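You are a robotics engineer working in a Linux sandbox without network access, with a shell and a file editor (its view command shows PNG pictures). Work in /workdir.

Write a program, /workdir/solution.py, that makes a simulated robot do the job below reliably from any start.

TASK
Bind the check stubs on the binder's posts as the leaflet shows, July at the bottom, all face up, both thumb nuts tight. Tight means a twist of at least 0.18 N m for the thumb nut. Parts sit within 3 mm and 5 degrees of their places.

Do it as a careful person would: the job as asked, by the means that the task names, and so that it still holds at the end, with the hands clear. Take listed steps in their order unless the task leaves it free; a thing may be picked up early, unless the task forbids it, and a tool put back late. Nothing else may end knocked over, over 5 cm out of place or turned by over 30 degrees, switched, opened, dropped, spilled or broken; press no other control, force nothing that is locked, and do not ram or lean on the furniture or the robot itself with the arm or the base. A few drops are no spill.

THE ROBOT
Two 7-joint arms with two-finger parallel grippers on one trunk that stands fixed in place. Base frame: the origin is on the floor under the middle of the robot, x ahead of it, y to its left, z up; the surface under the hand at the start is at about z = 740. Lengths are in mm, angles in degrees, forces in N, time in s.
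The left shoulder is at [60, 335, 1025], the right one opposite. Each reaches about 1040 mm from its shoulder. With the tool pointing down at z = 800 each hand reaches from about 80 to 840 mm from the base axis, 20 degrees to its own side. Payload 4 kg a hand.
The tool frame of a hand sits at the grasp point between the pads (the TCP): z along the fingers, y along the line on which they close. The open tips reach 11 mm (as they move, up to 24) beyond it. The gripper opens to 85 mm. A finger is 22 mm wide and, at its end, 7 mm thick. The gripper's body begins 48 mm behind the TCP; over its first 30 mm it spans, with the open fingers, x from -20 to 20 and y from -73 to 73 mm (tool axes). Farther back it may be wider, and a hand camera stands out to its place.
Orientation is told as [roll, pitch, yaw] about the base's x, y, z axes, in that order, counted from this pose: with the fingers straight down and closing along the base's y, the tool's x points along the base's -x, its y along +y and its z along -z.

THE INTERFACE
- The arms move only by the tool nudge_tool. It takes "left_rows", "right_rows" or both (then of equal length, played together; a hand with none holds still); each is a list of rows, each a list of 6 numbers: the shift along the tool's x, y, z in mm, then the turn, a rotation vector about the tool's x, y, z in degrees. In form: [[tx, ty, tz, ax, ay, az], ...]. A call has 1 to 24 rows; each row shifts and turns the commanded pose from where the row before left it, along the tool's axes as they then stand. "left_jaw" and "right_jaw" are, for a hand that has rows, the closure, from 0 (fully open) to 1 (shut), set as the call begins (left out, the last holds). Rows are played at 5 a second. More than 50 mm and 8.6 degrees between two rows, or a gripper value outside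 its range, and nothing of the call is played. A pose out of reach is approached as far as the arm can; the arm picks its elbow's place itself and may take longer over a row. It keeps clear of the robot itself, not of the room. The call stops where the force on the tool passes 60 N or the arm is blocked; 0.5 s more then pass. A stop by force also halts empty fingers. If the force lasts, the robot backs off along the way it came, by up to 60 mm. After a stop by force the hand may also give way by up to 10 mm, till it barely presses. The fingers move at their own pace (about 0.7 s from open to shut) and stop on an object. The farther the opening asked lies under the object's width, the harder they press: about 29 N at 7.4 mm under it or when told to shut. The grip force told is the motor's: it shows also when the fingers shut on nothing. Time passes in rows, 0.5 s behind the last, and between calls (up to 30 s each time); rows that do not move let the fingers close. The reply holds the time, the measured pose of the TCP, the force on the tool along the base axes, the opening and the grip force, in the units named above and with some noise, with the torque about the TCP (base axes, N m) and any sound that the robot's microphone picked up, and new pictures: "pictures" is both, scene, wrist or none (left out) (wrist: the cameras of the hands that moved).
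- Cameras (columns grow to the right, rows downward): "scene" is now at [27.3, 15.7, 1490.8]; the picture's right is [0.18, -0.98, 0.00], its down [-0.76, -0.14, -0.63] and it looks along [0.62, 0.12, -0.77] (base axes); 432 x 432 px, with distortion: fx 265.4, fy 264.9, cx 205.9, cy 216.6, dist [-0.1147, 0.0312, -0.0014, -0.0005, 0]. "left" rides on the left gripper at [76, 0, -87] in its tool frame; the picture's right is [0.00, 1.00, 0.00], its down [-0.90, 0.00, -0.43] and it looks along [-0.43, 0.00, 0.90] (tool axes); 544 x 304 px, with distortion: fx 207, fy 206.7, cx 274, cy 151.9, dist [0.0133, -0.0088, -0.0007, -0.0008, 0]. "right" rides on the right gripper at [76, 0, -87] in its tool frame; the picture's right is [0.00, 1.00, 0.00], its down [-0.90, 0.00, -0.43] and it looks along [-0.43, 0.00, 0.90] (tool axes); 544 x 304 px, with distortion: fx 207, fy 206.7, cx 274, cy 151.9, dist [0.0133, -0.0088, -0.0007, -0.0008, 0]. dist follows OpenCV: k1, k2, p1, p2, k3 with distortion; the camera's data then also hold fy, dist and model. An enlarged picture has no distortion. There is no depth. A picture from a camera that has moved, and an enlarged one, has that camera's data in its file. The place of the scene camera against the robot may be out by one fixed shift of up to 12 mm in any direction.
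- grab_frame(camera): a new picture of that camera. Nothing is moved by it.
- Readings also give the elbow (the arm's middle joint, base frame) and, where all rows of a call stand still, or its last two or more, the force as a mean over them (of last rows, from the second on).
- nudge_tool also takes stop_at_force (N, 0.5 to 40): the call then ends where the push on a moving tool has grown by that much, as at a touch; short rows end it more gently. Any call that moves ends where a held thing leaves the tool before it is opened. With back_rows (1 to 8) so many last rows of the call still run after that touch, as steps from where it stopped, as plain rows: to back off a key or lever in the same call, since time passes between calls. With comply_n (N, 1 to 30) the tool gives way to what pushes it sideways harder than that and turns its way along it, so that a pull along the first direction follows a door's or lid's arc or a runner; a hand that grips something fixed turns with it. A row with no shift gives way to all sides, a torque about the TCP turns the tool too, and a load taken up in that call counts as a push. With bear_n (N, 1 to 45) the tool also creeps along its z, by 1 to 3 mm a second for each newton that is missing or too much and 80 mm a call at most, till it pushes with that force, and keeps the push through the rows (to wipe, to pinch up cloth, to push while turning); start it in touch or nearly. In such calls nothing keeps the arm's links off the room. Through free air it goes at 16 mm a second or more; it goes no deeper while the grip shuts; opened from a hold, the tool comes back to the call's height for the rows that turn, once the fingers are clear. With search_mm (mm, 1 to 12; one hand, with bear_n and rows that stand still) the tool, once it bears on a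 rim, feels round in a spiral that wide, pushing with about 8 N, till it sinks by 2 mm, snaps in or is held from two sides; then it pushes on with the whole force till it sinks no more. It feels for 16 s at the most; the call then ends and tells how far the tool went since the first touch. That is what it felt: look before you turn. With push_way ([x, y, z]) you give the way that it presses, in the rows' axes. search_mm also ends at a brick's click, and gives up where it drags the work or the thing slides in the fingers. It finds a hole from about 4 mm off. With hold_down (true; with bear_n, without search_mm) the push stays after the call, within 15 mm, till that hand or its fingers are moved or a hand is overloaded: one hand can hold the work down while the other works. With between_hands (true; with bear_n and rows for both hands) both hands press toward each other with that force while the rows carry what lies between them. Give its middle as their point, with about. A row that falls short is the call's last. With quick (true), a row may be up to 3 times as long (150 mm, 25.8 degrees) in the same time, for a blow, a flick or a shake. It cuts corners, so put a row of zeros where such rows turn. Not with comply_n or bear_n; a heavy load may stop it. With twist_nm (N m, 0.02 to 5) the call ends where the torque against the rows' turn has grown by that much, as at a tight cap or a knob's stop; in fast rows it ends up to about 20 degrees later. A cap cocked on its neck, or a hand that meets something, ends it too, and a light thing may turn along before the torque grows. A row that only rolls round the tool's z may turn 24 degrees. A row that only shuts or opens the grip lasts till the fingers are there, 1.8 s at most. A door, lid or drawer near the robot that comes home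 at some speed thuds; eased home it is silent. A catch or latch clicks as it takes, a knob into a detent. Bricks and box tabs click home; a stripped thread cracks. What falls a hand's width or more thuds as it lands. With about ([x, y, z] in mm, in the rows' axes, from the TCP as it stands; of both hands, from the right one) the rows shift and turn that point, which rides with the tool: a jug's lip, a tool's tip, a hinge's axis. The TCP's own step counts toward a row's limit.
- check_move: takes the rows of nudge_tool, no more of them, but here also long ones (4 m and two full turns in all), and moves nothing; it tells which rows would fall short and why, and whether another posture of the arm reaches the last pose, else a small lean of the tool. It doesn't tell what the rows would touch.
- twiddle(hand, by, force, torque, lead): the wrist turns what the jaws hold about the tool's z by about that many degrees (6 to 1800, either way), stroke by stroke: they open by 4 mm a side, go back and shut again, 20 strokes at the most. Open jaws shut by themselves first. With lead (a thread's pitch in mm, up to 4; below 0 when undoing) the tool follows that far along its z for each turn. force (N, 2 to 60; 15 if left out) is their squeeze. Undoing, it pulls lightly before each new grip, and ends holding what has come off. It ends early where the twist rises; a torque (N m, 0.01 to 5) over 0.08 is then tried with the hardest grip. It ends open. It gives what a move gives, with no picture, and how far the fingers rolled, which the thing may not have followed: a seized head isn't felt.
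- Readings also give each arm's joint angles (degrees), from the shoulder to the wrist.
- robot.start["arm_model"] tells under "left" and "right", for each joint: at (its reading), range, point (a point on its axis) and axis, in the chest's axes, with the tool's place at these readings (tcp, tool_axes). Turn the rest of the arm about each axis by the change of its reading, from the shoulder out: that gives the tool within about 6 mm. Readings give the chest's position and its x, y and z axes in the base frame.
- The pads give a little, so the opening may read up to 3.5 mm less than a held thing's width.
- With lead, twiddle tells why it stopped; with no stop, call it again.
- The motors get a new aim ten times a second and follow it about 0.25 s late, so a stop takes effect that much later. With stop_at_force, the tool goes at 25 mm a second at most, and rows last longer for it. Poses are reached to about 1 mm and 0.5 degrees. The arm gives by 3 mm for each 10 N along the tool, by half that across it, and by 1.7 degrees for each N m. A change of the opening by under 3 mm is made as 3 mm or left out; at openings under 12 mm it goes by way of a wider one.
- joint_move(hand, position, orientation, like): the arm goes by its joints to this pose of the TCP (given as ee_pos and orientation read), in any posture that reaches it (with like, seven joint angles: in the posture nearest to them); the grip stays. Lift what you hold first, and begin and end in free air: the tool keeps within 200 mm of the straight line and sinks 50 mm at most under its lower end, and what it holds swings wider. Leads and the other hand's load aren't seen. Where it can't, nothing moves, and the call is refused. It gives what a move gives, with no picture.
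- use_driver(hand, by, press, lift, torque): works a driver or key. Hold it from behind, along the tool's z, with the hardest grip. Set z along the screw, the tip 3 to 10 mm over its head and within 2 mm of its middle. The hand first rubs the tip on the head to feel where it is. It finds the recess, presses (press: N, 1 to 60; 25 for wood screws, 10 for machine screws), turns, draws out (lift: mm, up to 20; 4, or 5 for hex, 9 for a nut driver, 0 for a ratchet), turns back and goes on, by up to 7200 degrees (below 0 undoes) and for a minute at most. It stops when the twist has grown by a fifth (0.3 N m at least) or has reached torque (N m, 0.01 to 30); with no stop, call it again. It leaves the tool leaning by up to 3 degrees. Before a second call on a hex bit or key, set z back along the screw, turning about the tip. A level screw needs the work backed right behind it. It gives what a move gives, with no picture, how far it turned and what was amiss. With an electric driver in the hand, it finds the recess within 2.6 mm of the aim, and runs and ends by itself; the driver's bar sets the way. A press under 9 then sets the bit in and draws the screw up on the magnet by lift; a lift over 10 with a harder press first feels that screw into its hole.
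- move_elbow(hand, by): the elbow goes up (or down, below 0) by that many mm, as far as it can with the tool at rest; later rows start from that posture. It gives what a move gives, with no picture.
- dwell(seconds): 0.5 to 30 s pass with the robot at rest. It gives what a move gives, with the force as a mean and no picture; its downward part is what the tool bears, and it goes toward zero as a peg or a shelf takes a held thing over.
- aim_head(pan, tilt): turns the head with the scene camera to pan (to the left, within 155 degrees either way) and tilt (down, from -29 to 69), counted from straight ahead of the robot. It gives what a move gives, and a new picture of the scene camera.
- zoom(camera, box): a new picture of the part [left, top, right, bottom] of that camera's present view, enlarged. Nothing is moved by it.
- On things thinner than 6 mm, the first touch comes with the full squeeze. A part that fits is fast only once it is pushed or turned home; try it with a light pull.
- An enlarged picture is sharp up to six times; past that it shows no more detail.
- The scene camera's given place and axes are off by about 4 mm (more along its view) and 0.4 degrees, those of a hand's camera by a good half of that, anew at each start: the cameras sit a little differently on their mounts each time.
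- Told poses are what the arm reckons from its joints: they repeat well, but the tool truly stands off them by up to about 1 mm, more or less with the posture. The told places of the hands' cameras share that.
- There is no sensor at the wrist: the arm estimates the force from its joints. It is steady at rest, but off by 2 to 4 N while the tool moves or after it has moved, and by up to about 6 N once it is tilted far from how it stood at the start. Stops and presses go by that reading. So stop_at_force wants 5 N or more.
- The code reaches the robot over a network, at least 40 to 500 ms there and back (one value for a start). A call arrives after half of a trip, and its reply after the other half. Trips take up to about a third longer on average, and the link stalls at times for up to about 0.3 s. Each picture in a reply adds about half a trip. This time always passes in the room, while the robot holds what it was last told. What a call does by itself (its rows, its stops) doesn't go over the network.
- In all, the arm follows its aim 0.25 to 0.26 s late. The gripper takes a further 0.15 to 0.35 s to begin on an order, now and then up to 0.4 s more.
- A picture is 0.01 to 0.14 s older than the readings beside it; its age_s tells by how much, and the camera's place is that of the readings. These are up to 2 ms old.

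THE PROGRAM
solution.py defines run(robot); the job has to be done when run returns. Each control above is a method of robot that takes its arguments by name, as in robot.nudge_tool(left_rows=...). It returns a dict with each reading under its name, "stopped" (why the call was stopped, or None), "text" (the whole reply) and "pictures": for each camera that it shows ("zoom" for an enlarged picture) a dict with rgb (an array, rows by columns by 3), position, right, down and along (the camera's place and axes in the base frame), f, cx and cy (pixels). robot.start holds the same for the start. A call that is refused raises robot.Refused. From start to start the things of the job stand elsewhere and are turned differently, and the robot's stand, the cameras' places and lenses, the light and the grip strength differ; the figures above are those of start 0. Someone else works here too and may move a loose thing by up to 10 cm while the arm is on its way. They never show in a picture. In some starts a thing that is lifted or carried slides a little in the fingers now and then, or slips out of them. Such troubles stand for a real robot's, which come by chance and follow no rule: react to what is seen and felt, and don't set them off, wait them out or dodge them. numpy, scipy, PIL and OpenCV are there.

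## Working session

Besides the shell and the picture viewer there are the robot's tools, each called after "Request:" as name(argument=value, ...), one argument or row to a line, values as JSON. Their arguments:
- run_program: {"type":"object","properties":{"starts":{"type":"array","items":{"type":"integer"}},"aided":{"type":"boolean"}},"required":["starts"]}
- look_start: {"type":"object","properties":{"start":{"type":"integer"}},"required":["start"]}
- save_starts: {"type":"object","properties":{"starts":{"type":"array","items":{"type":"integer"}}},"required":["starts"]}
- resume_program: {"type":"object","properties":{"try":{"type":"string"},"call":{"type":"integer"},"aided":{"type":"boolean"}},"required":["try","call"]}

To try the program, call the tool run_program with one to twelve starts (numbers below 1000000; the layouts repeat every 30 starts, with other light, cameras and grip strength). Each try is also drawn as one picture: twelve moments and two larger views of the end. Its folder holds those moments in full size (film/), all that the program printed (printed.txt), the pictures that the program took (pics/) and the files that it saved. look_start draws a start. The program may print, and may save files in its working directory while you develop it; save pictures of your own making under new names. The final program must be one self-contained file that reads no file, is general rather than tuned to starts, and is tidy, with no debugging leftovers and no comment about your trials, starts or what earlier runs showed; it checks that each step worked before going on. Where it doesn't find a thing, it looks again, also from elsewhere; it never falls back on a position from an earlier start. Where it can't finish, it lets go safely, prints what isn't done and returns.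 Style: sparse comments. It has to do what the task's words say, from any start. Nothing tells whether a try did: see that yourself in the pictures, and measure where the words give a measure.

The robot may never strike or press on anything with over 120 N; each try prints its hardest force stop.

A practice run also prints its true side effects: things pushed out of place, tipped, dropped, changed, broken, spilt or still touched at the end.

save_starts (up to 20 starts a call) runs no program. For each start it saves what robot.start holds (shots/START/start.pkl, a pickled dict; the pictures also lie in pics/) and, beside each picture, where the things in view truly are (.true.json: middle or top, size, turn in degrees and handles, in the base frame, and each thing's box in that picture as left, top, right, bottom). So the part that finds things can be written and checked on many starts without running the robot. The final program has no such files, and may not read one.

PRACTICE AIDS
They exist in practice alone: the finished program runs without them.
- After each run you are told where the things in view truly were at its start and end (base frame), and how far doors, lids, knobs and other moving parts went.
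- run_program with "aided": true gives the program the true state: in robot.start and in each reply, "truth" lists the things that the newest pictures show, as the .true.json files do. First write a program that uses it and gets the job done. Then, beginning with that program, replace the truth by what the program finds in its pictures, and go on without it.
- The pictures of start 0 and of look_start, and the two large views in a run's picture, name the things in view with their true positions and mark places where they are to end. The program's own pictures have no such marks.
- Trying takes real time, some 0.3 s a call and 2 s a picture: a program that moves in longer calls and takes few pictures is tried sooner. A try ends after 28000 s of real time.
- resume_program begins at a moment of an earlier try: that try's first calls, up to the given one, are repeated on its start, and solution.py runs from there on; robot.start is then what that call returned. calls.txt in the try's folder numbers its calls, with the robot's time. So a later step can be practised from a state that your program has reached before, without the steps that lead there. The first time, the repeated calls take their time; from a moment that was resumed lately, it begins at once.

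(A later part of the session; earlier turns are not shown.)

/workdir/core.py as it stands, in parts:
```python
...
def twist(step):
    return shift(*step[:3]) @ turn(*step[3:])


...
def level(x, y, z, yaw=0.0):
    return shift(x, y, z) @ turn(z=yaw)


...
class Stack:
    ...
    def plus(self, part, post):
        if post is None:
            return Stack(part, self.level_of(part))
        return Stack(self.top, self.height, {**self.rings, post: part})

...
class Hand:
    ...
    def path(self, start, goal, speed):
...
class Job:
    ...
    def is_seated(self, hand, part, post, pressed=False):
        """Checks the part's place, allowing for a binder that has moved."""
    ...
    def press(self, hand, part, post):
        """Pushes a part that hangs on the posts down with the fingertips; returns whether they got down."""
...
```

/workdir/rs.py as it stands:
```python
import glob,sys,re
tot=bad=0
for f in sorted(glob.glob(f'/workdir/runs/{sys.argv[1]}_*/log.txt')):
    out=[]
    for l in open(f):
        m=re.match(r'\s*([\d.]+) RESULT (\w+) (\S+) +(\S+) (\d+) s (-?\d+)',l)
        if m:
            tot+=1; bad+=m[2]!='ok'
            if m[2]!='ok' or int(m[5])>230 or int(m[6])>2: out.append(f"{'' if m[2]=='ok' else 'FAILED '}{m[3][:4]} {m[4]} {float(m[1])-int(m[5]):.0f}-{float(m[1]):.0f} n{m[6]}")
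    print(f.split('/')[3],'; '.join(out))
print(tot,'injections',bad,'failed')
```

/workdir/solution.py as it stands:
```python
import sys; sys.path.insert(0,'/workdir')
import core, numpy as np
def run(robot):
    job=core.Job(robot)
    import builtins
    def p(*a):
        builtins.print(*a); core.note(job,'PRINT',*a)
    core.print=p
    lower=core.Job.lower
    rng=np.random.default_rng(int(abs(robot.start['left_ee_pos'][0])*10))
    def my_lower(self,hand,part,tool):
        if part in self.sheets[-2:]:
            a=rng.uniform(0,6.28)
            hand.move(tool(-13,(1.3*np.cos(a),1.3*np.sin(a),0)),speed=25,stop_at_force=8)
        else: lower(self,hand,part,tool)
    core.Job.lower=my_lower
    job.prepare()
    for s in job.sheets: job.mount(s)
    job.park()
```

```bash
cd /workdir && cat > exp10.py <<'E'
import sys,pickle; sys.path.insert(0,'/workdir')
import core
from core import *
def run(robot):
    st=dict(robot.start)
    r=robot.nudge_tool(left_rows=[[0]*6],right_rows=[[0]*6],pictures='both')
    robot.start.update(r)
    job=Job(robot)
    job.hands[0].fix=twist([-1.15,0.50,0.84,0.01,0.08,0.10])
    job.binder=level(501.2,-91.2,840,-86.2); job.leaflet=level(690,-80,740,-90)
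    for s in job.sheets[:8]: job.done.append(s); job.stack=job.stack.plus(s,None)
    h=job.hands[0]
    print(job.press(h,job.sheets[8],None), job.is_seated(h,job.sheets[8],None,pressed=True))
E
cp exp10.py solution.py
```

```text
(no output)
```

Request:
resume_program(
  try="041_start112",
  call=271,
  aided=true,
)

```text
start 112: the program ran to its end; ended at 471 s after 7 calls; force stops 0; side effects: none; picture: runs/043_start112/film.png
truly, at the start (base frame, mm): binder back middle [485.0, -91.0, 790.0], turned -86.0 degrees; july stub bundle middle [457.0, -431.0, 757.0], turned -93.0 degrees; august stub bundle middle [363.0, 261.0, 757.0], turned -95.0 degrees; september stub bundle middle [377.0, -270.0, 757.0], turned -97.0 degrees; third quarter divider middle [440.0, 94.0, 753.0], turned -92.0 degrees; october stub bundle middle [455.0, 253.0, 757.0], turned -94.0 degrees; november stub bundle middle [365.0, -423.0, 757.0], turned -96.0 degrees; december stub bundle middle [349.0, 108.0, 757.0], turned -98.0 degrees; fourth quarter divider middle [469.0, -283.0, 753.0], turned -93.0 degrees; binder cover middle [547.0, 244.0, 754.0], turned -95.0 degrees; post washer middle [637.0, 139.0, 743.0], turned -92.0 degrees; post washer middle [683.0, 191.0, 743.0], turned 45.0 degrees; thumb nut middle [595.0, -364.0, 751.0], turned -155.0 degrees; thumb nut middle [523.0, -486.0, 751.0], turned 116.0 degrees; right stub tray middle [463.0, -357.0, 746.0], turned -95.0 degrees; left stub tray middle [448.0, 173.0, 746.0], turned -95.0 degrees
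truly, at the end (base frame, mm): binder back middle [486.0, -92.0, 790.0], turned -86.0 degrees; july stub bundle middle [486.0, -92.0, 753.0], turned -87.0 degrees; august stub bundle middle [485.0, -92.0, 764.0], turned -87.0 degrees; september stub bundle middle [486.0, -92.0, 775.0], turned -86.0 degrees; third quarter divider middle [486.0, -98.0, 782.0], turned -86.0 degrees; october stub bundle middle [485.0, -92.0, 788.0], turned -87.0 degrees; november stub bundle middle [486.0, -91.0, 799.0], turned -87.0 degrees; december stub bundle middle [486.0, -92.0, 810.0], turned -87.0 degrees; fourth quarter divider middle [486.0, -98.0, 817.0], turned -87.0 degrees; binder cover middle [486.0, -93.0, 820.0], turned -86.0 degrees; post washer middle [637.0, 139.0, 743.0], turned -92.0 degrees; post washer middle [683.0, 191.0, 743.0], turned 45.0 degrees; thumb nut middle [595.0, -364.0, 751.0], turned -155.0 degrees; thumb nut middle [523.0, -486.0, 751.0], turned 116.0 degrees; left stub tray middle [448.0, 173.0, 746.0], turned -95.0 degrees; binder leaflet middle [787.0, -75.0, 873.0], turned -93.0 degrees
True True
```

```bash
cd /workdir && cut -c1-140 runs/043_start112/log.txt; cat > stub_inject.py <<'E'
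import sys; sys.path.insert(0,'/workdir')
import core, inject
def plan(rng,part):
    n=2 if isinstance(part,core.Ring) else 1
    return [str(k) for k in rng.choice(['late','way','near','sight','beside'],n)]
def run(robot):
    inject.arm(robot,plan,tighten=False)
    core.run(robot)
E
cp stub_inject.py solution.py
```

```text
 462.9 missed [503.2 -91.1 844.9 93.8 0.00] 137.7 [0.92 0.16 -4.98 0.10 0.10 -0.00]  | left joints allow a turn about the tool's z of: [160.
 462.9 press 3.98 [-0.80 2.40 8.40] 
 466.4 missed [503.1 -92.0 849.9 93.8 0.14] 137.7 [-0.56 0.77 4.40 0.00 -0.20 -0.10]  | left joints allow a turn about the tool's z of: [160
 466.4 press2 -0.42 [-0.10 0.90 2.20] 
 470.5 seated [0.96 0.64 0.95 0.00 0.00 0.11] 0.99 [82.4 43.5 41.7] 0.23 0.89 v001
```

Request:
run_program(
  starts=[30,31,33,34,36,40,42,44,45,49],
  aided=true,
)

```text
start 30: the program ran to its end; ended at 2864 s after 1500 calls; force stops 0; side effects: stub nov was dropped, not set down; stub jul was dropped, not set down; stub sep was dropped, not set down; stub dec was dropped, not set down; stub oct was dropped, not set down; picture: runs/044_start30/film.png
truly, at the start (base frame, mm): binder back middle [516.0, 87.0, 790.0], turned -113.0 degrees; july stub bundle middle [473.0, -256.0, 757.0], turned -84.0 degrees; august stub bundle middle [368.0, 445.0, 757.0], turned -91.0 degrees; september stub bundle middle [371.0, -108.0, 757.0], turned -88.0 degrees; third quarter divider middle [457.0, 283.0, 753.0], turned -88.0 degrees; october stub bundle middle [460.0, 443.0, 757.0], turned -90.0 degrees; november stub bundle middle [381.0, -262.0, 757.0], turned -87.0 degrees; december stub bundle middle [365.0, 291.0, 757.0], turned -94.0 degrees; fourth quarter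 divider middle [464.0, -108.0, 753.0], turned -84.0 degrees; binder cover middle [552.0, 441.0, 754.0], turned -91.0 degrees; post washer middle [555.0, 354.0, 747.0], turned 99.0 degrees; post washer middle [591.0, 381.0, 747.0], turned -2.0 degrees; thumb nut middle [556.0, -116.0, 751.0], turned 94.0 degrees; thumb nut middle [559.0, -238.0, 751.0], turned -163.0 degrees; right stub tray middle [468.0, -182.0, 746.0], turned -86.0 degrees; binder leaflet middle [771.0, 79.0, 873.0], turned -85.0 degrees
truly, at the end (base frame, mm): binder back middle [520.0, 130.0, 790.0], turned -106.0 degrees; july stub bundle middle [520.0, 130.0, 753.0], turned -105.0 degrees; august stub bundle middle [520.0, 130.0, 764.0], turned -105.0 degrees; september stub bundle middle [520.0, 129.0, 775.0], turned -106.0 degrees; third quarter divider middle [519.0, 124.0, 782.0], turned -106.0 degrees; october stub bundle middle [521.0, 130.0, 788.0], turned -106.0 degrees; november stub bundle middle [521.0, 130.0, 799.0], turned -106.0 degrees; december stub bundle middle [520.0, 130.0, 810.0], turned -106.0 degrees; fourth quarter divider middle [519.0, 125.0, 817.0], turned -106.0 degrees; binder cover middle [520.0, 130.0, 820.0], turned -105.0 degrees; post washer middle [546.0, 164.0, 825.0], turned 74.0 degrees; post washer middle [477.0, 145.0, 743.0], turned -22.0 degrees; thumb nut middle [580.0, -40.0, 751.0], turned 95.0 degrees; thumb nut middle [590.0, -162.0, 751.0], turned -160.0 degrees; left stub tray middle [456.0, 374.0, 746.0], turned -91.0 degrees
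GAVE UP washer the washer is not to be seen

start 31: the program ran to its end; ended at 2333 s after 1337 calls; force stops 0; side effects: stub sep was dropped, not set down; stub nov was dropped, not set down; stub oct was dropped, not set down; picture: runs/044_start31/film.png
truly, at the start (base frame, mm): binder back middle [428.0, 13.0, 790.0], turned 71.0 degrees; july stub bundle middle [403.0, -325.0, 757.0], turned -87.0 degrees; august stub bundle middle [328.0, 350.0, 757.0], turned -90.0 degrees; september stub bundle middle [308.0, -172.0, 757.0], turned -91.0 degrees; third quarter divider middle [420.0, 190.0, 753.0], turned -87.0 degrees; october stub bundle middle [420.0, 350.0, 757.0], turned -89.0 degrees; november stub bundle middle [311.0, -326.0, 757.0], turned -90.0 degrees; december stub bundle middle [328.0, 196.0, 757.0], turned -93.0 degrees; fourth quarter divider middle [401.0, -177.0, 753.0], turned -87.0 degrees; binder cover middle [512.0, 350.0, 754.0], turned -90.0 degrees; post washer middle [653.0, 301.0, 743.0], turned -130.0 degrees; post washer middle [509.0, 204.0, 747.0], turned -105.0 degrees; thumb nut middle [627.0, -250.0, 747.0], turned -7.0 degrees; thumb nut middle [471.0, -265.0, 751.0], turned -76.0 degrees; right stub tray middle [402.0, -251.0, 746.0], turned -89.0 degrees; left stub tray middle [420.0, 270.0, 746.0], turned -90.0 degrees
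truly, at the end (base frame, mm): binder back middle [427.0, 13.0, 790.0], turned 71.0 degrees; july stub bundle middle [426.0, 13.0, 753.0], turned 71.0 degrees; august stub bundle middle [428.0, 13.0, 764.0], turned 71.0 degrees; september stub bundle middle [427.0, 13.0, 775.0], turned 71.0 degrees; october stub bundle middle [427.0, 13.0, 788.0], turned 71.0 degrees; november stub bundle middle [427.0, 13.0, 799.0], turned 71.0 degrees; december stub bundle middle [427.0, 13.0, 810.0], turned 71.0 degrees; fourth quarter divider middle [429.0, 19.0, 817.0], turned 71.0 degrees; binder cover middle [427.0, 14.0, 820.0], turned 71.0 degrees; post washer middle [425.0, 56.0, 825.0], turned 154.0 degrees; thumb nut middle [425.0, 56.0, 840.0], turned -59.0 degrees; thumb nut middle [399.0, -19.0, 840.0], turned -35.0 degrees; left stub tray middle [420.0, 270.0, 746.0], turned -90.0 degrees; right stub tray middle [402.0, -251.0, 746.0], turned -89.0 degrees

start 33: the program ran to its end; ended at 2229 s after 1390 calls; force stops 0; side effects: stub jul was dropped, not set down; stub sep was dropped, not set down; stub aug was dropped, not set down; stub nov was dropped, not set down; stub oct was dropped, not set down; picture: runs/044_start33/film.png
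truly, at the start (base frame, mm): binder back middle [550.0, 42.0, 790.0], turned -162.0 degrees; july stub bundle middle [565.0, -318.0, 757.0], turned -94.0 degrees; august stub bundle middle [485.0, 392.0, 757.0], turned -89.0 degrees; september stub bundle middle [489.0, -155.0, 757.0], turned -98.0 degrees; third quarter divider middle [580.0, 234.0, 753.0], turned -86.0 degrees; october stub bundle middle [577.0, 394.0, 757.0], turned -88.0 degrees; november stub bundle middle [474.0, -308.0, 757.0], turned -97.0 degrees; december stub bundle middle [488.0, 239.0, 757.0], turned -92.0 degrees; fourth quarter divider middle [581.0, -170.0, 753.0], turned -94.0 degrees; binder cover middle [669.0, 395.0, 754.0], turned -89.0 degrees; post washer middle [713.0, 388.0, 747.0], turned -172.0 degrees; post washer middle [666.0, 182.0, 747.0], turned 2.0 degrees; thumb nut middle [679.0, -169.0, 751.0], turned -78.0 degrees; thumb nut middle [636.0, -372.0, 751.0], turned -121.0 degrees; left stub tray middle [579.0, 314.0, 746.0], turned -89.0 degrees; right stub tray middle [573.0, -244.0, 746.0], turned -96.0 degrees
truly, at the end (base frame, mm): binder back middle [550.0, 42.0, 790.0], turned -161.0 degrees; july stub bundle middle [550.0, 42.0, 753.0], turned -161.0 degrees; august stub bundle middle [550.0, 42.0, 764.0], turned -162.0 degrees; september stub bundle middle [550.0, 42.0, 775.0], turned -162.0 degrees; third quarter divider middle [545.0, 41.0, 782.0], turned -162.0 degrees; october stub bundle middle [550.0, 42.0, 788.0], turned -162.0 degrees; november stub bundle middle [550.0, 43.0, 799.0], turned -161.0 degrees; december stub bundle middle [549.0, 42.0, 810.0], turned -161.0 degrees; fourth quarter divider middle [544.0, 40.0, 817.0], turned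 -161.0 degrees; binder cover middle [549.0, 42.0, 820.0], turned -161.0 degrees; post washer middle [517.0, 14.0, 825.0], turned 174.0 degrees; post washer middle [592.0, 40.0, 825.0], turned -21.0 degrees; thumb nut middle [517.0, 14.0, 840.0], turned 84.0 degrees; thumb nut middle [593.0, 40.0, 840.0], turned -112.0 degrees; left stub tray middle [579.0, 314.0, 746.0], turned -89.0 degrees; right stub tray middle [572.0, -242.0, 746.0], turned -96.0 degrees

start 34: the program ran to its end; ended at 2552 s after 1484 calls; force stops 0; side effects: stub dec was dropped, not set down; stub nov was dropped, not set down; stub jul was dropped, not set down; stub aug was dropped, not set down; stub sep was dropped, not set down; picture: runs/044_start34/film.png
truly, at the start (base frame, mm): binder back middle [624.0, -3.0, 790.0], turned -104.0 degrees; july stub bundle middle [570.0, -344.0, 757.0], turned -88.0 degrees; august stub bundle middle [478.0, 350.0, 757.0], turned -90.0 degrees; september stub bundle middle [478.0, -190.0, 757.0], turned -92.0 degrees; third quarter divider middle [570.0, 190.0, 753.0], turned -87.0 degrees; october stub bundle middle [570.0, 350.0, 757.0], turned -89.0 degrees; november stub bundle middle [478.0, -344.0, 757.0], turned -91.0 degrees; december stub bundle middle [478.0, 196.0, 757.0], turned -93.0 degrees; fourth quarter divider middle [570.0, -196.0, 753.0], turned -88.0 degrees; binder cover middle [662.0, 350.0, 754.0], turned -90.0 degrees; post washer middle [659.0, 125.0, 747.0], turned -164.0 degrees; post washer middle [733.0, 297.0, 743.0], turned 170.0 degrees; thumb nut middle [761.0, -307.0, 747.0], turned -86.0 degrees; thumb nut middle [681.0, -316.0, 751.0], turned -80.0 degrees; right stub tray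 middle [570.0, -270.0, 746.0], turned -90.0 degrees; left stub tray middle [570.0, 270.0, 746.0], turned -90.0 degrees
truly, at the end (base frame, mm): binder back middle [625.0, -3.0, 790.0], turned -104.0 degrees; july stub bundle middle [625.0, -3.0, 753.0], turned -104.0 degrees; august stub bundle middle [625.0, -3.0, 764.0], turned -104.0 degrees; september stub bundle middle [625.0, -3.0, 775.0], turned -103.0 degrees; third quarter divider middle [624.0, -10.0, 782.0], turned -104.0 degrees; october stub bundle middle [626.0, -3.0, 788.0], turned -103.0 degrees; november stub bundle middle [626.0, -3.0, 799.0], turned -104.0 degrees; december stub bundle middle [626.0, -3.0, 810.0], turned -104.0 degrees; fourth quarter divider middle [624.0, -9.0, 817.0], turned -104.0 degrees; binder cover middle [626.0, -3.0, 820.0], turned -104.0 degrees; post washer middle [631.0, -46.0, 825.0], turned 138.0 degrees; post washer middle [651.0, 32.0, 825.0], turned 126.0 degrees; thumb nut middle [631.0, -46.0, 840.0], turned 151.0 degrees; thumb nut middle [650.0, 32.0, 840.0], turned -41.0 degrees; right stub tray middle [568.0, -286.0, 746.0], turned -93.0 degrees; left stub tray middle [570.0, 270.0, 746.0], turned -90.0 degrees

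start 36: the program ran to its end; ended at 2124 s after 1330 calls; force stops 0; side effects: stub aug was dropped, not set down; stub oct was dropped, not set down; stub nov was dropped, not set down; stub dec was dropped, not set down; picture: runs/044_start36/film.png
truly, at the start (base frame, mm): binder back middle [445.0, -84.0, 790.0], turned 32.0 degrees; july stub bundle middle [401.0, -448.0, 757.0], turned -84.0 degrees; august stub bundle middle [328.0, 250.0, 757.0], turned -90.0 degrees; september stub bundle middle [299.0, -300.0, 757.0], turned -88.0 degrees; third quarter divider middle [420.0, 90.0, 753.0], turned -87.0 degrees; october stub bundle middle [420.0, 250.0, 757.0], turned -89.0 degrees; november stub bundle middle [309.0, -453.0, 757.0], turned -87.0 degrees; december stub bundle middle [328.0, 96.0, 757.0], turned -93.0 degrees; fourth quarter divider middle [392.0, -300.0, 753.0], turned -84.0 degrees; binder cover middle [512.0, 250.0, 754.0], turned -90.0 degrees; post washer middle [590.0, 153.0, 743.0], turned -14.0 degrees; post washer middle [622.0, 229.0, 743.0], turned 52.0 degrees; thumb nut middle [596.0, -327.0, 747.0], turned -158.0 degrees; thumb nut middle [460.0, -439.0, 751.0], turned -131.0 degrees; right stub tray middle [396.0, -374.0, 746.0], turned -86.0 degrees; left stub tray middle [420.0, 170.0, 746.0], turned -90.0 degrees
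truly, at the end (base frame, mm): binder back middle [445.0, -84.0, 790.0], turned 32.0 degrees; july stub bundle middle [445.0, -85.0, 753.0], turned 32.0 degrees; august stub bundle middle [445.0, -83.0, 764.0], turned 32.0 degrees; september stub bundle middle [446.0, -84.0, 775.0], turned 32.0 degrees; third quarter divider middle [451.0, -81.0, 782.0], turned 32.0 degrees; october stub bundle middle [445.0, -84.0, 788.0], turned 32.0 degrees; november stub bundle middle [445.0, -83.0, 799.0], turned 32.0 degrees; december stub bundle middle [445.0, -84.0, 810.0], turned 31.0 degrees; fourth quarter divider middle [450.0, -81.0, 817.0], turned 32.0 degrees; binder cover middle [446.0, -84.0, 820.0], turned 32.0 degrees; post washer middle [471.0, -50.0, 825.0], turned -68.0 degrees; post washer middle [403.0, -91.0, 825.0], turned 17.0 degrees; thumb nut middle [403.0, -91.0, 840.0], turned -66.0 degrees; thumb nut middle [471.0, -49.0, 840.0], turned -57.0 degrees; right stub tray middle [404.0, -382.0, 746.0], turned -89.0 degrees; left stub tray middle [420.0, 170.0, 746.0], turned -90.0 degrees

start 40: the program ran to its end; ended at 1534 s after 871 calls; force stops 0; side effects: stub dec was dropped, not set down; stub nov was dropped, not set down; stub aug was dropped, not set down; stub oct was dropped, not set down; picture: runs/044_start40/film.png
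truly, at the start (base frame, mm): binder back middle [520.0, -6.0, 790.0], turned -78.0 degrees; july stub bundle middle [507.0, -341.0, 757.0], turned -91.0 degrees; august stub bundle middle [422.0, 351.0, 757.0], turned -95.0 degrees; september stub bundle middle [424.0, -182.0, 757.0], turned -95.0 degrees; third quarter divider middle [501.0, 184.0, 753.0], turned -92.0 degrees; october stub bundle middle [514.0, 344.0, 757.0], turned -94.0 degrees; november stub bundle middle [416.0, -335.0, 757.0], turned -94.0 degrees; december stub bundle middle [410.0, 198.0, 757.0], turned -98.0 degrees; fourth quarter divider middle [516.0, -193.0, 753.0], turned -91.0 degrees; binder cover middle [605.0, 337.0, 754.0], turned -95.0 degrees; post washer middle [666.0, 226.0, 743.0], turned -137.0 degrees; post washer middle [701.0, 311.0, 743.0], turned 101.0 degrees; thumb nut middle [614.0, -138.0, 751.0], turned -35.0 degrees; thumb nut middle [581.0, -286.0, 751.0], turned 68.0 degrees; left stub tray middle [507.0, 264.0, 746.0], turned -95.0 degrees; right stub tray middle [512.0, -267.0, 746.0], turned -93.0 degrees
truly, at the end (base frame, mm): binder back middle [521.0, -5.0, 790.0], turned -78.0 degrees; july stub bundle middle [520.0, -5.0, 753.0], turned -78.0 degrees; august stub bundle middle [520.0, -5.0, 764.0], turned -78.0 degrees; september stub bundle middle [521.0, -6.0, 775.0], turned -77.0 degrees; third quarter divider middle [454.0, 33.0, 745.0], turned -80.0 degrees; october stub bundle middle [521.0, -5.0, 788.0], turned -78.0 degrees; november stub bundle middle [521.0, -6.0, 799.0], turned -78.0 degrees; december stub bundle middle [521.0, -5.0, 810.0], turned -77.0 degrees; binder cover middle [605.0, 337.0, 754.0], turned -95.0 degrees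; post washer middle [666.0, 226.0, 743.0], turned -137.0 degrees; post washer middle [701.0, 311.0, 743.0], turned 101.0 degrees; thumb nut middle [614.0, -138.0, 751.0], turned -35.0 degrees; thumb nut middle [581.0, -286.0, 751.0], turned 68.0 degrees; left stub tray middle [507.0, 264.0, 746.0], turned -95.0 degrees; right stub tray middle [512.0, -267.0, 746.0], turned -93.0 degrees
GAVE UP fourth quarter divider the fourth quarter divider is not to be seen

start 42: the program ran to its end; ended at 2442 s after 1448 calls; force stops 0; side effects: stub nov was dropped, not set down; stub jul was dropped, not set down; stub oct was dropped, not set down; stub sep was dropped, not set down; stub aug was dropped, not set down; picture: runs/044_start42/film.png
truly, at the start (base frame, mm): binder back middle [481.0, 83.0, 790.0], turned 173.0 degrees; july stub bundle middle [467.0, -264.0, 757.0], turned -91.0 degrees; august stub bundle middle [367.0, 393.0, 757.0], turned -88.0 degrees; september stub bundle middle [383.0, -105.0, 757.0], turned -95.0 degrees; third quarter divider middle [465.0, 236.0, 753.0], turned -85.0 degrees; october stub bundle middle [459.0, 396.0, 757.0], turned -87.0 degrees; november stub bundle middle [375.0, -259.0, 757.0], turned -94.0 degrees; december stub bundle middle [373.0, 239.0, 757.0], turned -91.0 degrees; fourth quarter divider middle [474.0, -116.0, 753.0], turned -91.0 degrees; binder cover middle [551.0, 399.0, 754.0], turned -88.0 degrees; post washer middle [563.0, 326.0, 747.0], turned 84.0 degrees; post washer middle [586.0, 229.0, 747.0], turned 6.0 degrees; thumb nut middle [600.0, -164.0, 751.0], turned -34.0 degrees; thumb nut middle [561.0, -257.0, 751.0], turned -18.0 degrees; right stub tray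 middle [471.0, -190.0, 746.0], turned -93.0 degrees; left stub tray middle [462.0, 316.0, 746.0], turned -88.0 degrees
truly, at the end (base frame, mm): binder back middle [481.0, 75.0, 790.0], turned 176.0 degrees; july stub bundle middle [480.0, 75.0, 753.0], turned 176.0 degrees; august stub bundle middle [480.0, 75.0, 764.0], turned 176.0 degrees; september stub bundle middle [481.0, 75.0, 775.0], turned 176.0 degrees; third quarter divider middle [475.0, 75.0, 782.0], turned 176.0 degrees; october stub bundle middle [481.0, 75.0, 788.0], turned 176.0 degrees; november stub bundle middle [481.0, 75.0, 799.0], turned 176.0 degrees; december stub bundle middle [481.0, 76.0, 810.0], turned 176.0 degrees; binder cover middle [481.0, 75.0, 820.0], turned 175.0 degrees; post washer middle [473.0, 125.0, 743.0], turned 74.0 degrees; post washer middle [513.0, 130.0, 750.0], turned 1.0 degrees; thumb nut middle [600.0, -164.0, 751.0], turned -34.0 degrees; thumb nut middle [561.0, -257.0, 751.0], turned -18.0 degrees; left stub tray middle [459.0, 331.0, 746.0], turned -86.0 degrees; right stub tray middle [471.0, -190.0, 746.0], turned -93.0 degrees
GAVE UP washer too many tries

start 44: the program ran to its end; ended at 1139 s after 603 calls; force stops 0; side effects: stub aug was dropped, not set down; stub oct was dropped, not set down; stub jul was dropped, not set down; picture: runs/044_start44/film.png
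truly, at the start (base frame, mm): binder back middle [551.0, 65.0, 790.0], turned 5.0 degrees; july stub bundle middle [567.0, -286.0, 757.0], turned -93.0 degrees; august stub bundle middle [478.0, 400.0, 757.0], turned -90.0 degrees; september stub bundle middle [489.0, -125.0, 757.0], turned -97.0 degrees; third quarter divider middle [570.0, 240.0, 753.0], turned -87.0 degrees; october stub bundle middle [570.0, 400.0, 757.0], turned -89.0 degrees; november stub bundle middle [476.0, -279.0, 757.0], turned -96.0 degrees; december stub bundle middle [478.0, 246.0, 757.0], turned -93.0 degrees; fourth quarter divider middle [580.0, -139.0, 753.0], turned -93.0 degrees; binder cover middle [662.0, 400.0, 754.0], turned -90.0 degrees; post washer middle [733.0, 380.0, 743.0], turned -82.0 degrees; post washer middle [645.0, 198.0, 747.0], turned -164.0 degrees; thumb nut middle [698.0, -125.0, 751.0], turned 19.0 degrees; thumb nut middle [647.0, -253.0, 751.0], turned 141.0 degrees; right stub tray middle [574.0, -213.0, 746.0], turned -95.0 degrees; left stub tray middle [570.0, 320.0, 746.0], turned -90.0 degrees
truly, at the end (base frame, mm): binder back middle [551.0, 65.0, 790.0], turned 5.0 degrees; august stub bundle middle [551.0, 65.0, 764.0], turned 6.0 degrees; september stub bundle middle [551.0, 65.0, 775.0], turned 5.0 degrees; third quarter divider middle [556.0, 66.0, 782.0], turned 6.0 degrees; october stub bundle middle [523.0, -4.0, 767.0], turned 6.0 degrees; november stub bundle middle [476.0, -279.0, 757.0], turned -96.0 degrees; december stub bundle middle [478.0, 246.0, 757.0], turned -93.0 degrees; fourth quarter divider middle [580.0, -139.0, 753.0], turned -93.0 degrees; binder cover middle [662.0, 400.0, 754.0], turned -90.0 degrees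; post washer middle [645.0, 198.0, 747.0], turned -164.0 degrees; left stub tray middle [570.0, 320.0, 746.0], turned -90.0 degrees
GAVE UP October stubs the October stubs is not to be seen

start 45: the program ran to its end; ended at 2396 s after 1217 calls; force stops 0; side effects: stub nov was dropped, not set down; stub sep was dropped, not set down; stub aug was dropped, not set down; stub oct was dropped, not set down; stub dec was dropped, not set down; picture: runs/044_start45/film.png
truly, at the start (base frame, mm): binder back middle [448.0, -125.0, 790.0], turned -146.0 degrees; july stub bundle middle [463.0, -469.0, 757.0], turned -89.0 degrees; august stub bundle middle [378.0, 250.0, 757.0], turned -90.0 degrees; september stub bundle middle [375.0, -313.0, 757.0], turned -93.0 degrees; third quarter divider middle [470.0, 90.0, 753.0], turned -87.0 degrees; october stub bundle middle [470.0, 250.0, 757.0], turned -89.0 degrees; november stub bundle middle [371.0, -467.0, 757.0], turned -92.0 degrees; december stub bundle middle [378.0, 96.0, 757.0], turned -93.0 degrees; fourth quarter divider middle [467.0, -321.0, 753.0], turned -89.0 degrees; binder cover middle [562.0, 250.0, 754.0], turned -90.0 degrees; post washer middle [655.0, 240.0, 743.0], turned -14.0 degrees; post washer middle [569.0, 54.0, 747.0], turned 76.0 degrees; thumb nut middle [570.0, -318.0, 751.0], turned 99.0 degrees; thumb nut middle [580.0, -409.0, 751.0], turned 151.0 degrees; left stub tray middle [470.0, 170.0, 746.0], turned -90.0 degrees; right stub tray middle [465.0, -395.0, 746.0], turned -91.0 degrees
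truly, at the end (base frame, mm): binder back middle [471.0, -117.0, 790.0], turned -141.0 degrees; july stub bundle middle [471.0, -116.0, 753.0], turned -141.0 degrees; august stub bundle middle [472.0, -117.0, 764.0], turned -141.0 degrees; september stub bundle middle [470.0, -117.0, 775.0], turned -141.0 degrees; third quarter divider middle [466.0, -120.0, 782.0], turned -141.0 degrees; october stub bundle middle [471.0, -116.0, 788.0], turned -141.0 degrees; november stub bundle middle [471.0, -117.0, 799.0], turned -141.0 degrees; december stub bundle middle [471.0, -117.0, 810.0], turned -141.0 degrees; fourth quarter divider middle [466.0, -120.0, 817.0], turned -141.0 degrees; binder cover middle [471.0, -117.0, 820.0], turned -141.0 degrees; post washer middle [512.0, -104.0, 825.0], turned -20.0 degrees; post washer middle [450.0, -154.0, 825.0], turned 41.0 degrees; thumb nut middle [450.0, -154.0, 840.0], turned -65.0 degrees; thumb nut middle [512.0, -104.0, 840.0], turned -168.0 degrees; right stub tray middle [465.0, -395.0, 746.0], turned -91.0 degrees; left stub tray middle [470.0, 170.0, 746.0], turned -90.0 degrees

start 49: the program ran to its end; ended at 2333 s after 1329 calls; force stops 0; side effects: stub dec was dropped, not set down; stub oct was dropped, not set down; stub nov was dropped, not set down; picture: runs/044_start49/film.png
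truly, at the start (base frame, mm): binder back middle [417.0, 53.0, 790.0], turned 3.0 degrees; july stub bundle middle [414.0, -316.0, 757.0], turned -85.0 degrees; august stub bundle middle [329.0, 399.0, 757.0], turned -91.0 degrees; september stub bundle middle [312.0, -168.0, 757.0], turned -89.0 degrees; third quarter divider middle [419.0, 238.0, 753.0], turned -88.0 degrees; october stub bundle middle [421.0, 398.0, 757.0], turned -90.0 degrees; november stub bundle middle [322.0, -322.0, 757.0], turned -88.0 degrees; december stub bundle middle [326.0, 246.0, 757.0], turned -94.0 degrees; fourth quarter divider middle [405.0, -169.0, 753.0], turned -85.0 degrees; binder cover middle [513.0, 396.0, 754.0], turned -91.0 degrees; post washer middle [548.0, 276.0, 747.0], turned -79.0 degrees; post washer middle [518.0, 181.0, 747.0], turned 103.0 degrees; thumb nut middle [527.0, -141.0, 751.0], turned -102.0 degrees; thumb nut middle [510.0, -233.0, 751.0], turned -42.0 degrees; left stub tray middle [420.0, 318.0, 746.0], turned -91.0 degrees; binder leaflet middle [726.0, -7.0, 873.0], turned -79.0 degrees
truly, at the end (base frame, mm): binder back middle [417.0, 53.0, 790.0], turned 3.0 degrees; third quarter divider middle [423.0, 54.0, 782.0], turned 4.0 degrees; october stub bundle middle [417.0, 52.0, 788.0], turned 3.0 degrees; november stub bundle middle [418.0, 52.0, 799.0], turned 3.0 degrees; december stub bundle middle [417.0, 52.0, 810.0], turned 3.0 degrees; fourth quarter divider middle [423.0, 54.0, 817.0], turned 3.0 degrees; binder cover middle [418.0, 52.0, 820.0], turned 3.0 degrees; post washer middle [280.0, 322.0, 754.0], turned 93.0 degrees; post washer middle [376.0, 67.0, 825.0], turned 106.0 degrees; thumb nut middle [527.0, -141.0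, 751.0], turned -102.0 degrees; thumb nut middle [510.0, -233.0, 751.0], turned -42.0 degrees; left stub tray middle [420.0, 318.0, 746.0], turned -91.0 degrees; right stub tray middle [409.0, -242.0, 746.0], turned -87.0 degrees
GAVE UP washer the washer is not to be seen
```

```bash
cd /workdir && ls && python3 rs.py 044 | head -100
```

```text
__pycache__
build.py
clut.pkl
core.py
core_old.py
dbg.py
dev.py
e1.py
e2.py
e3.py
ed.py
exp1.py
exp10.py
exp2.py
exp3.py
exp4.py
exp5.py
exp6.py
exp7.py
exp8.py
exp9.py
final.py
inject.py
lg.py
lint.py
lv.py
m.py
m1.py
mock.py
mont.py
nutdata.pkl
nutsides.pkl
pics
rings_core.pkl
rings_core_old.pkl
rs.py
runs
seat2.pkl
seated.pkl
sh.py
shots
solution.py
solution_v4.py
src
src_v1
src_v2
src_v3
src_v4
src_v5a
start0
stub_hang.py
stub_inject.py
stub_plain.py
t1.py
t10.py
t11.py
t12.py
t13.py
t14.py
t15.py
t16.py
t17.py
t18.py
t19.py
t2.py
t20.py
t21.py
t22.py
t23.py
t24.py
t3.py
t30.py
t31.py
t32.py
t33.py
t34.py
t35.py
t36.py
t37.py
t38.py
t39.py
t4.py
t40.py
t41.py
t42.py
t5.py
t6.py
t7.py
t8.py
t9.py
tr.py
viz.py
044_start30 four beside 1140-1702 n7; wash way 1984-2205 n3; FAILED wash none 2206-2859 n5
044_start31 thir late 431-683 n2
044_start33 thir near 448-700 n3; four late 1126-1418 n1
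044_start34 Nove near 731-1369 n12; cove sight 1673-1928 n2
044_start36 cove near 1193-1442 n5
044_start40 Sept near 337-593 n0; FAILED four none 1183-1528 n2
044_start42 Nove sight 681-1044 n11; FAILED wash beside 1661-2437 n25
044_start44 thir near 521-857 n5; FAILED Octo sight 890-1133 n2
044_start45 
044_start49 thir late 463-918 n5; FAILED wash way 1939-2328 n2
123 injections 5 failed
```

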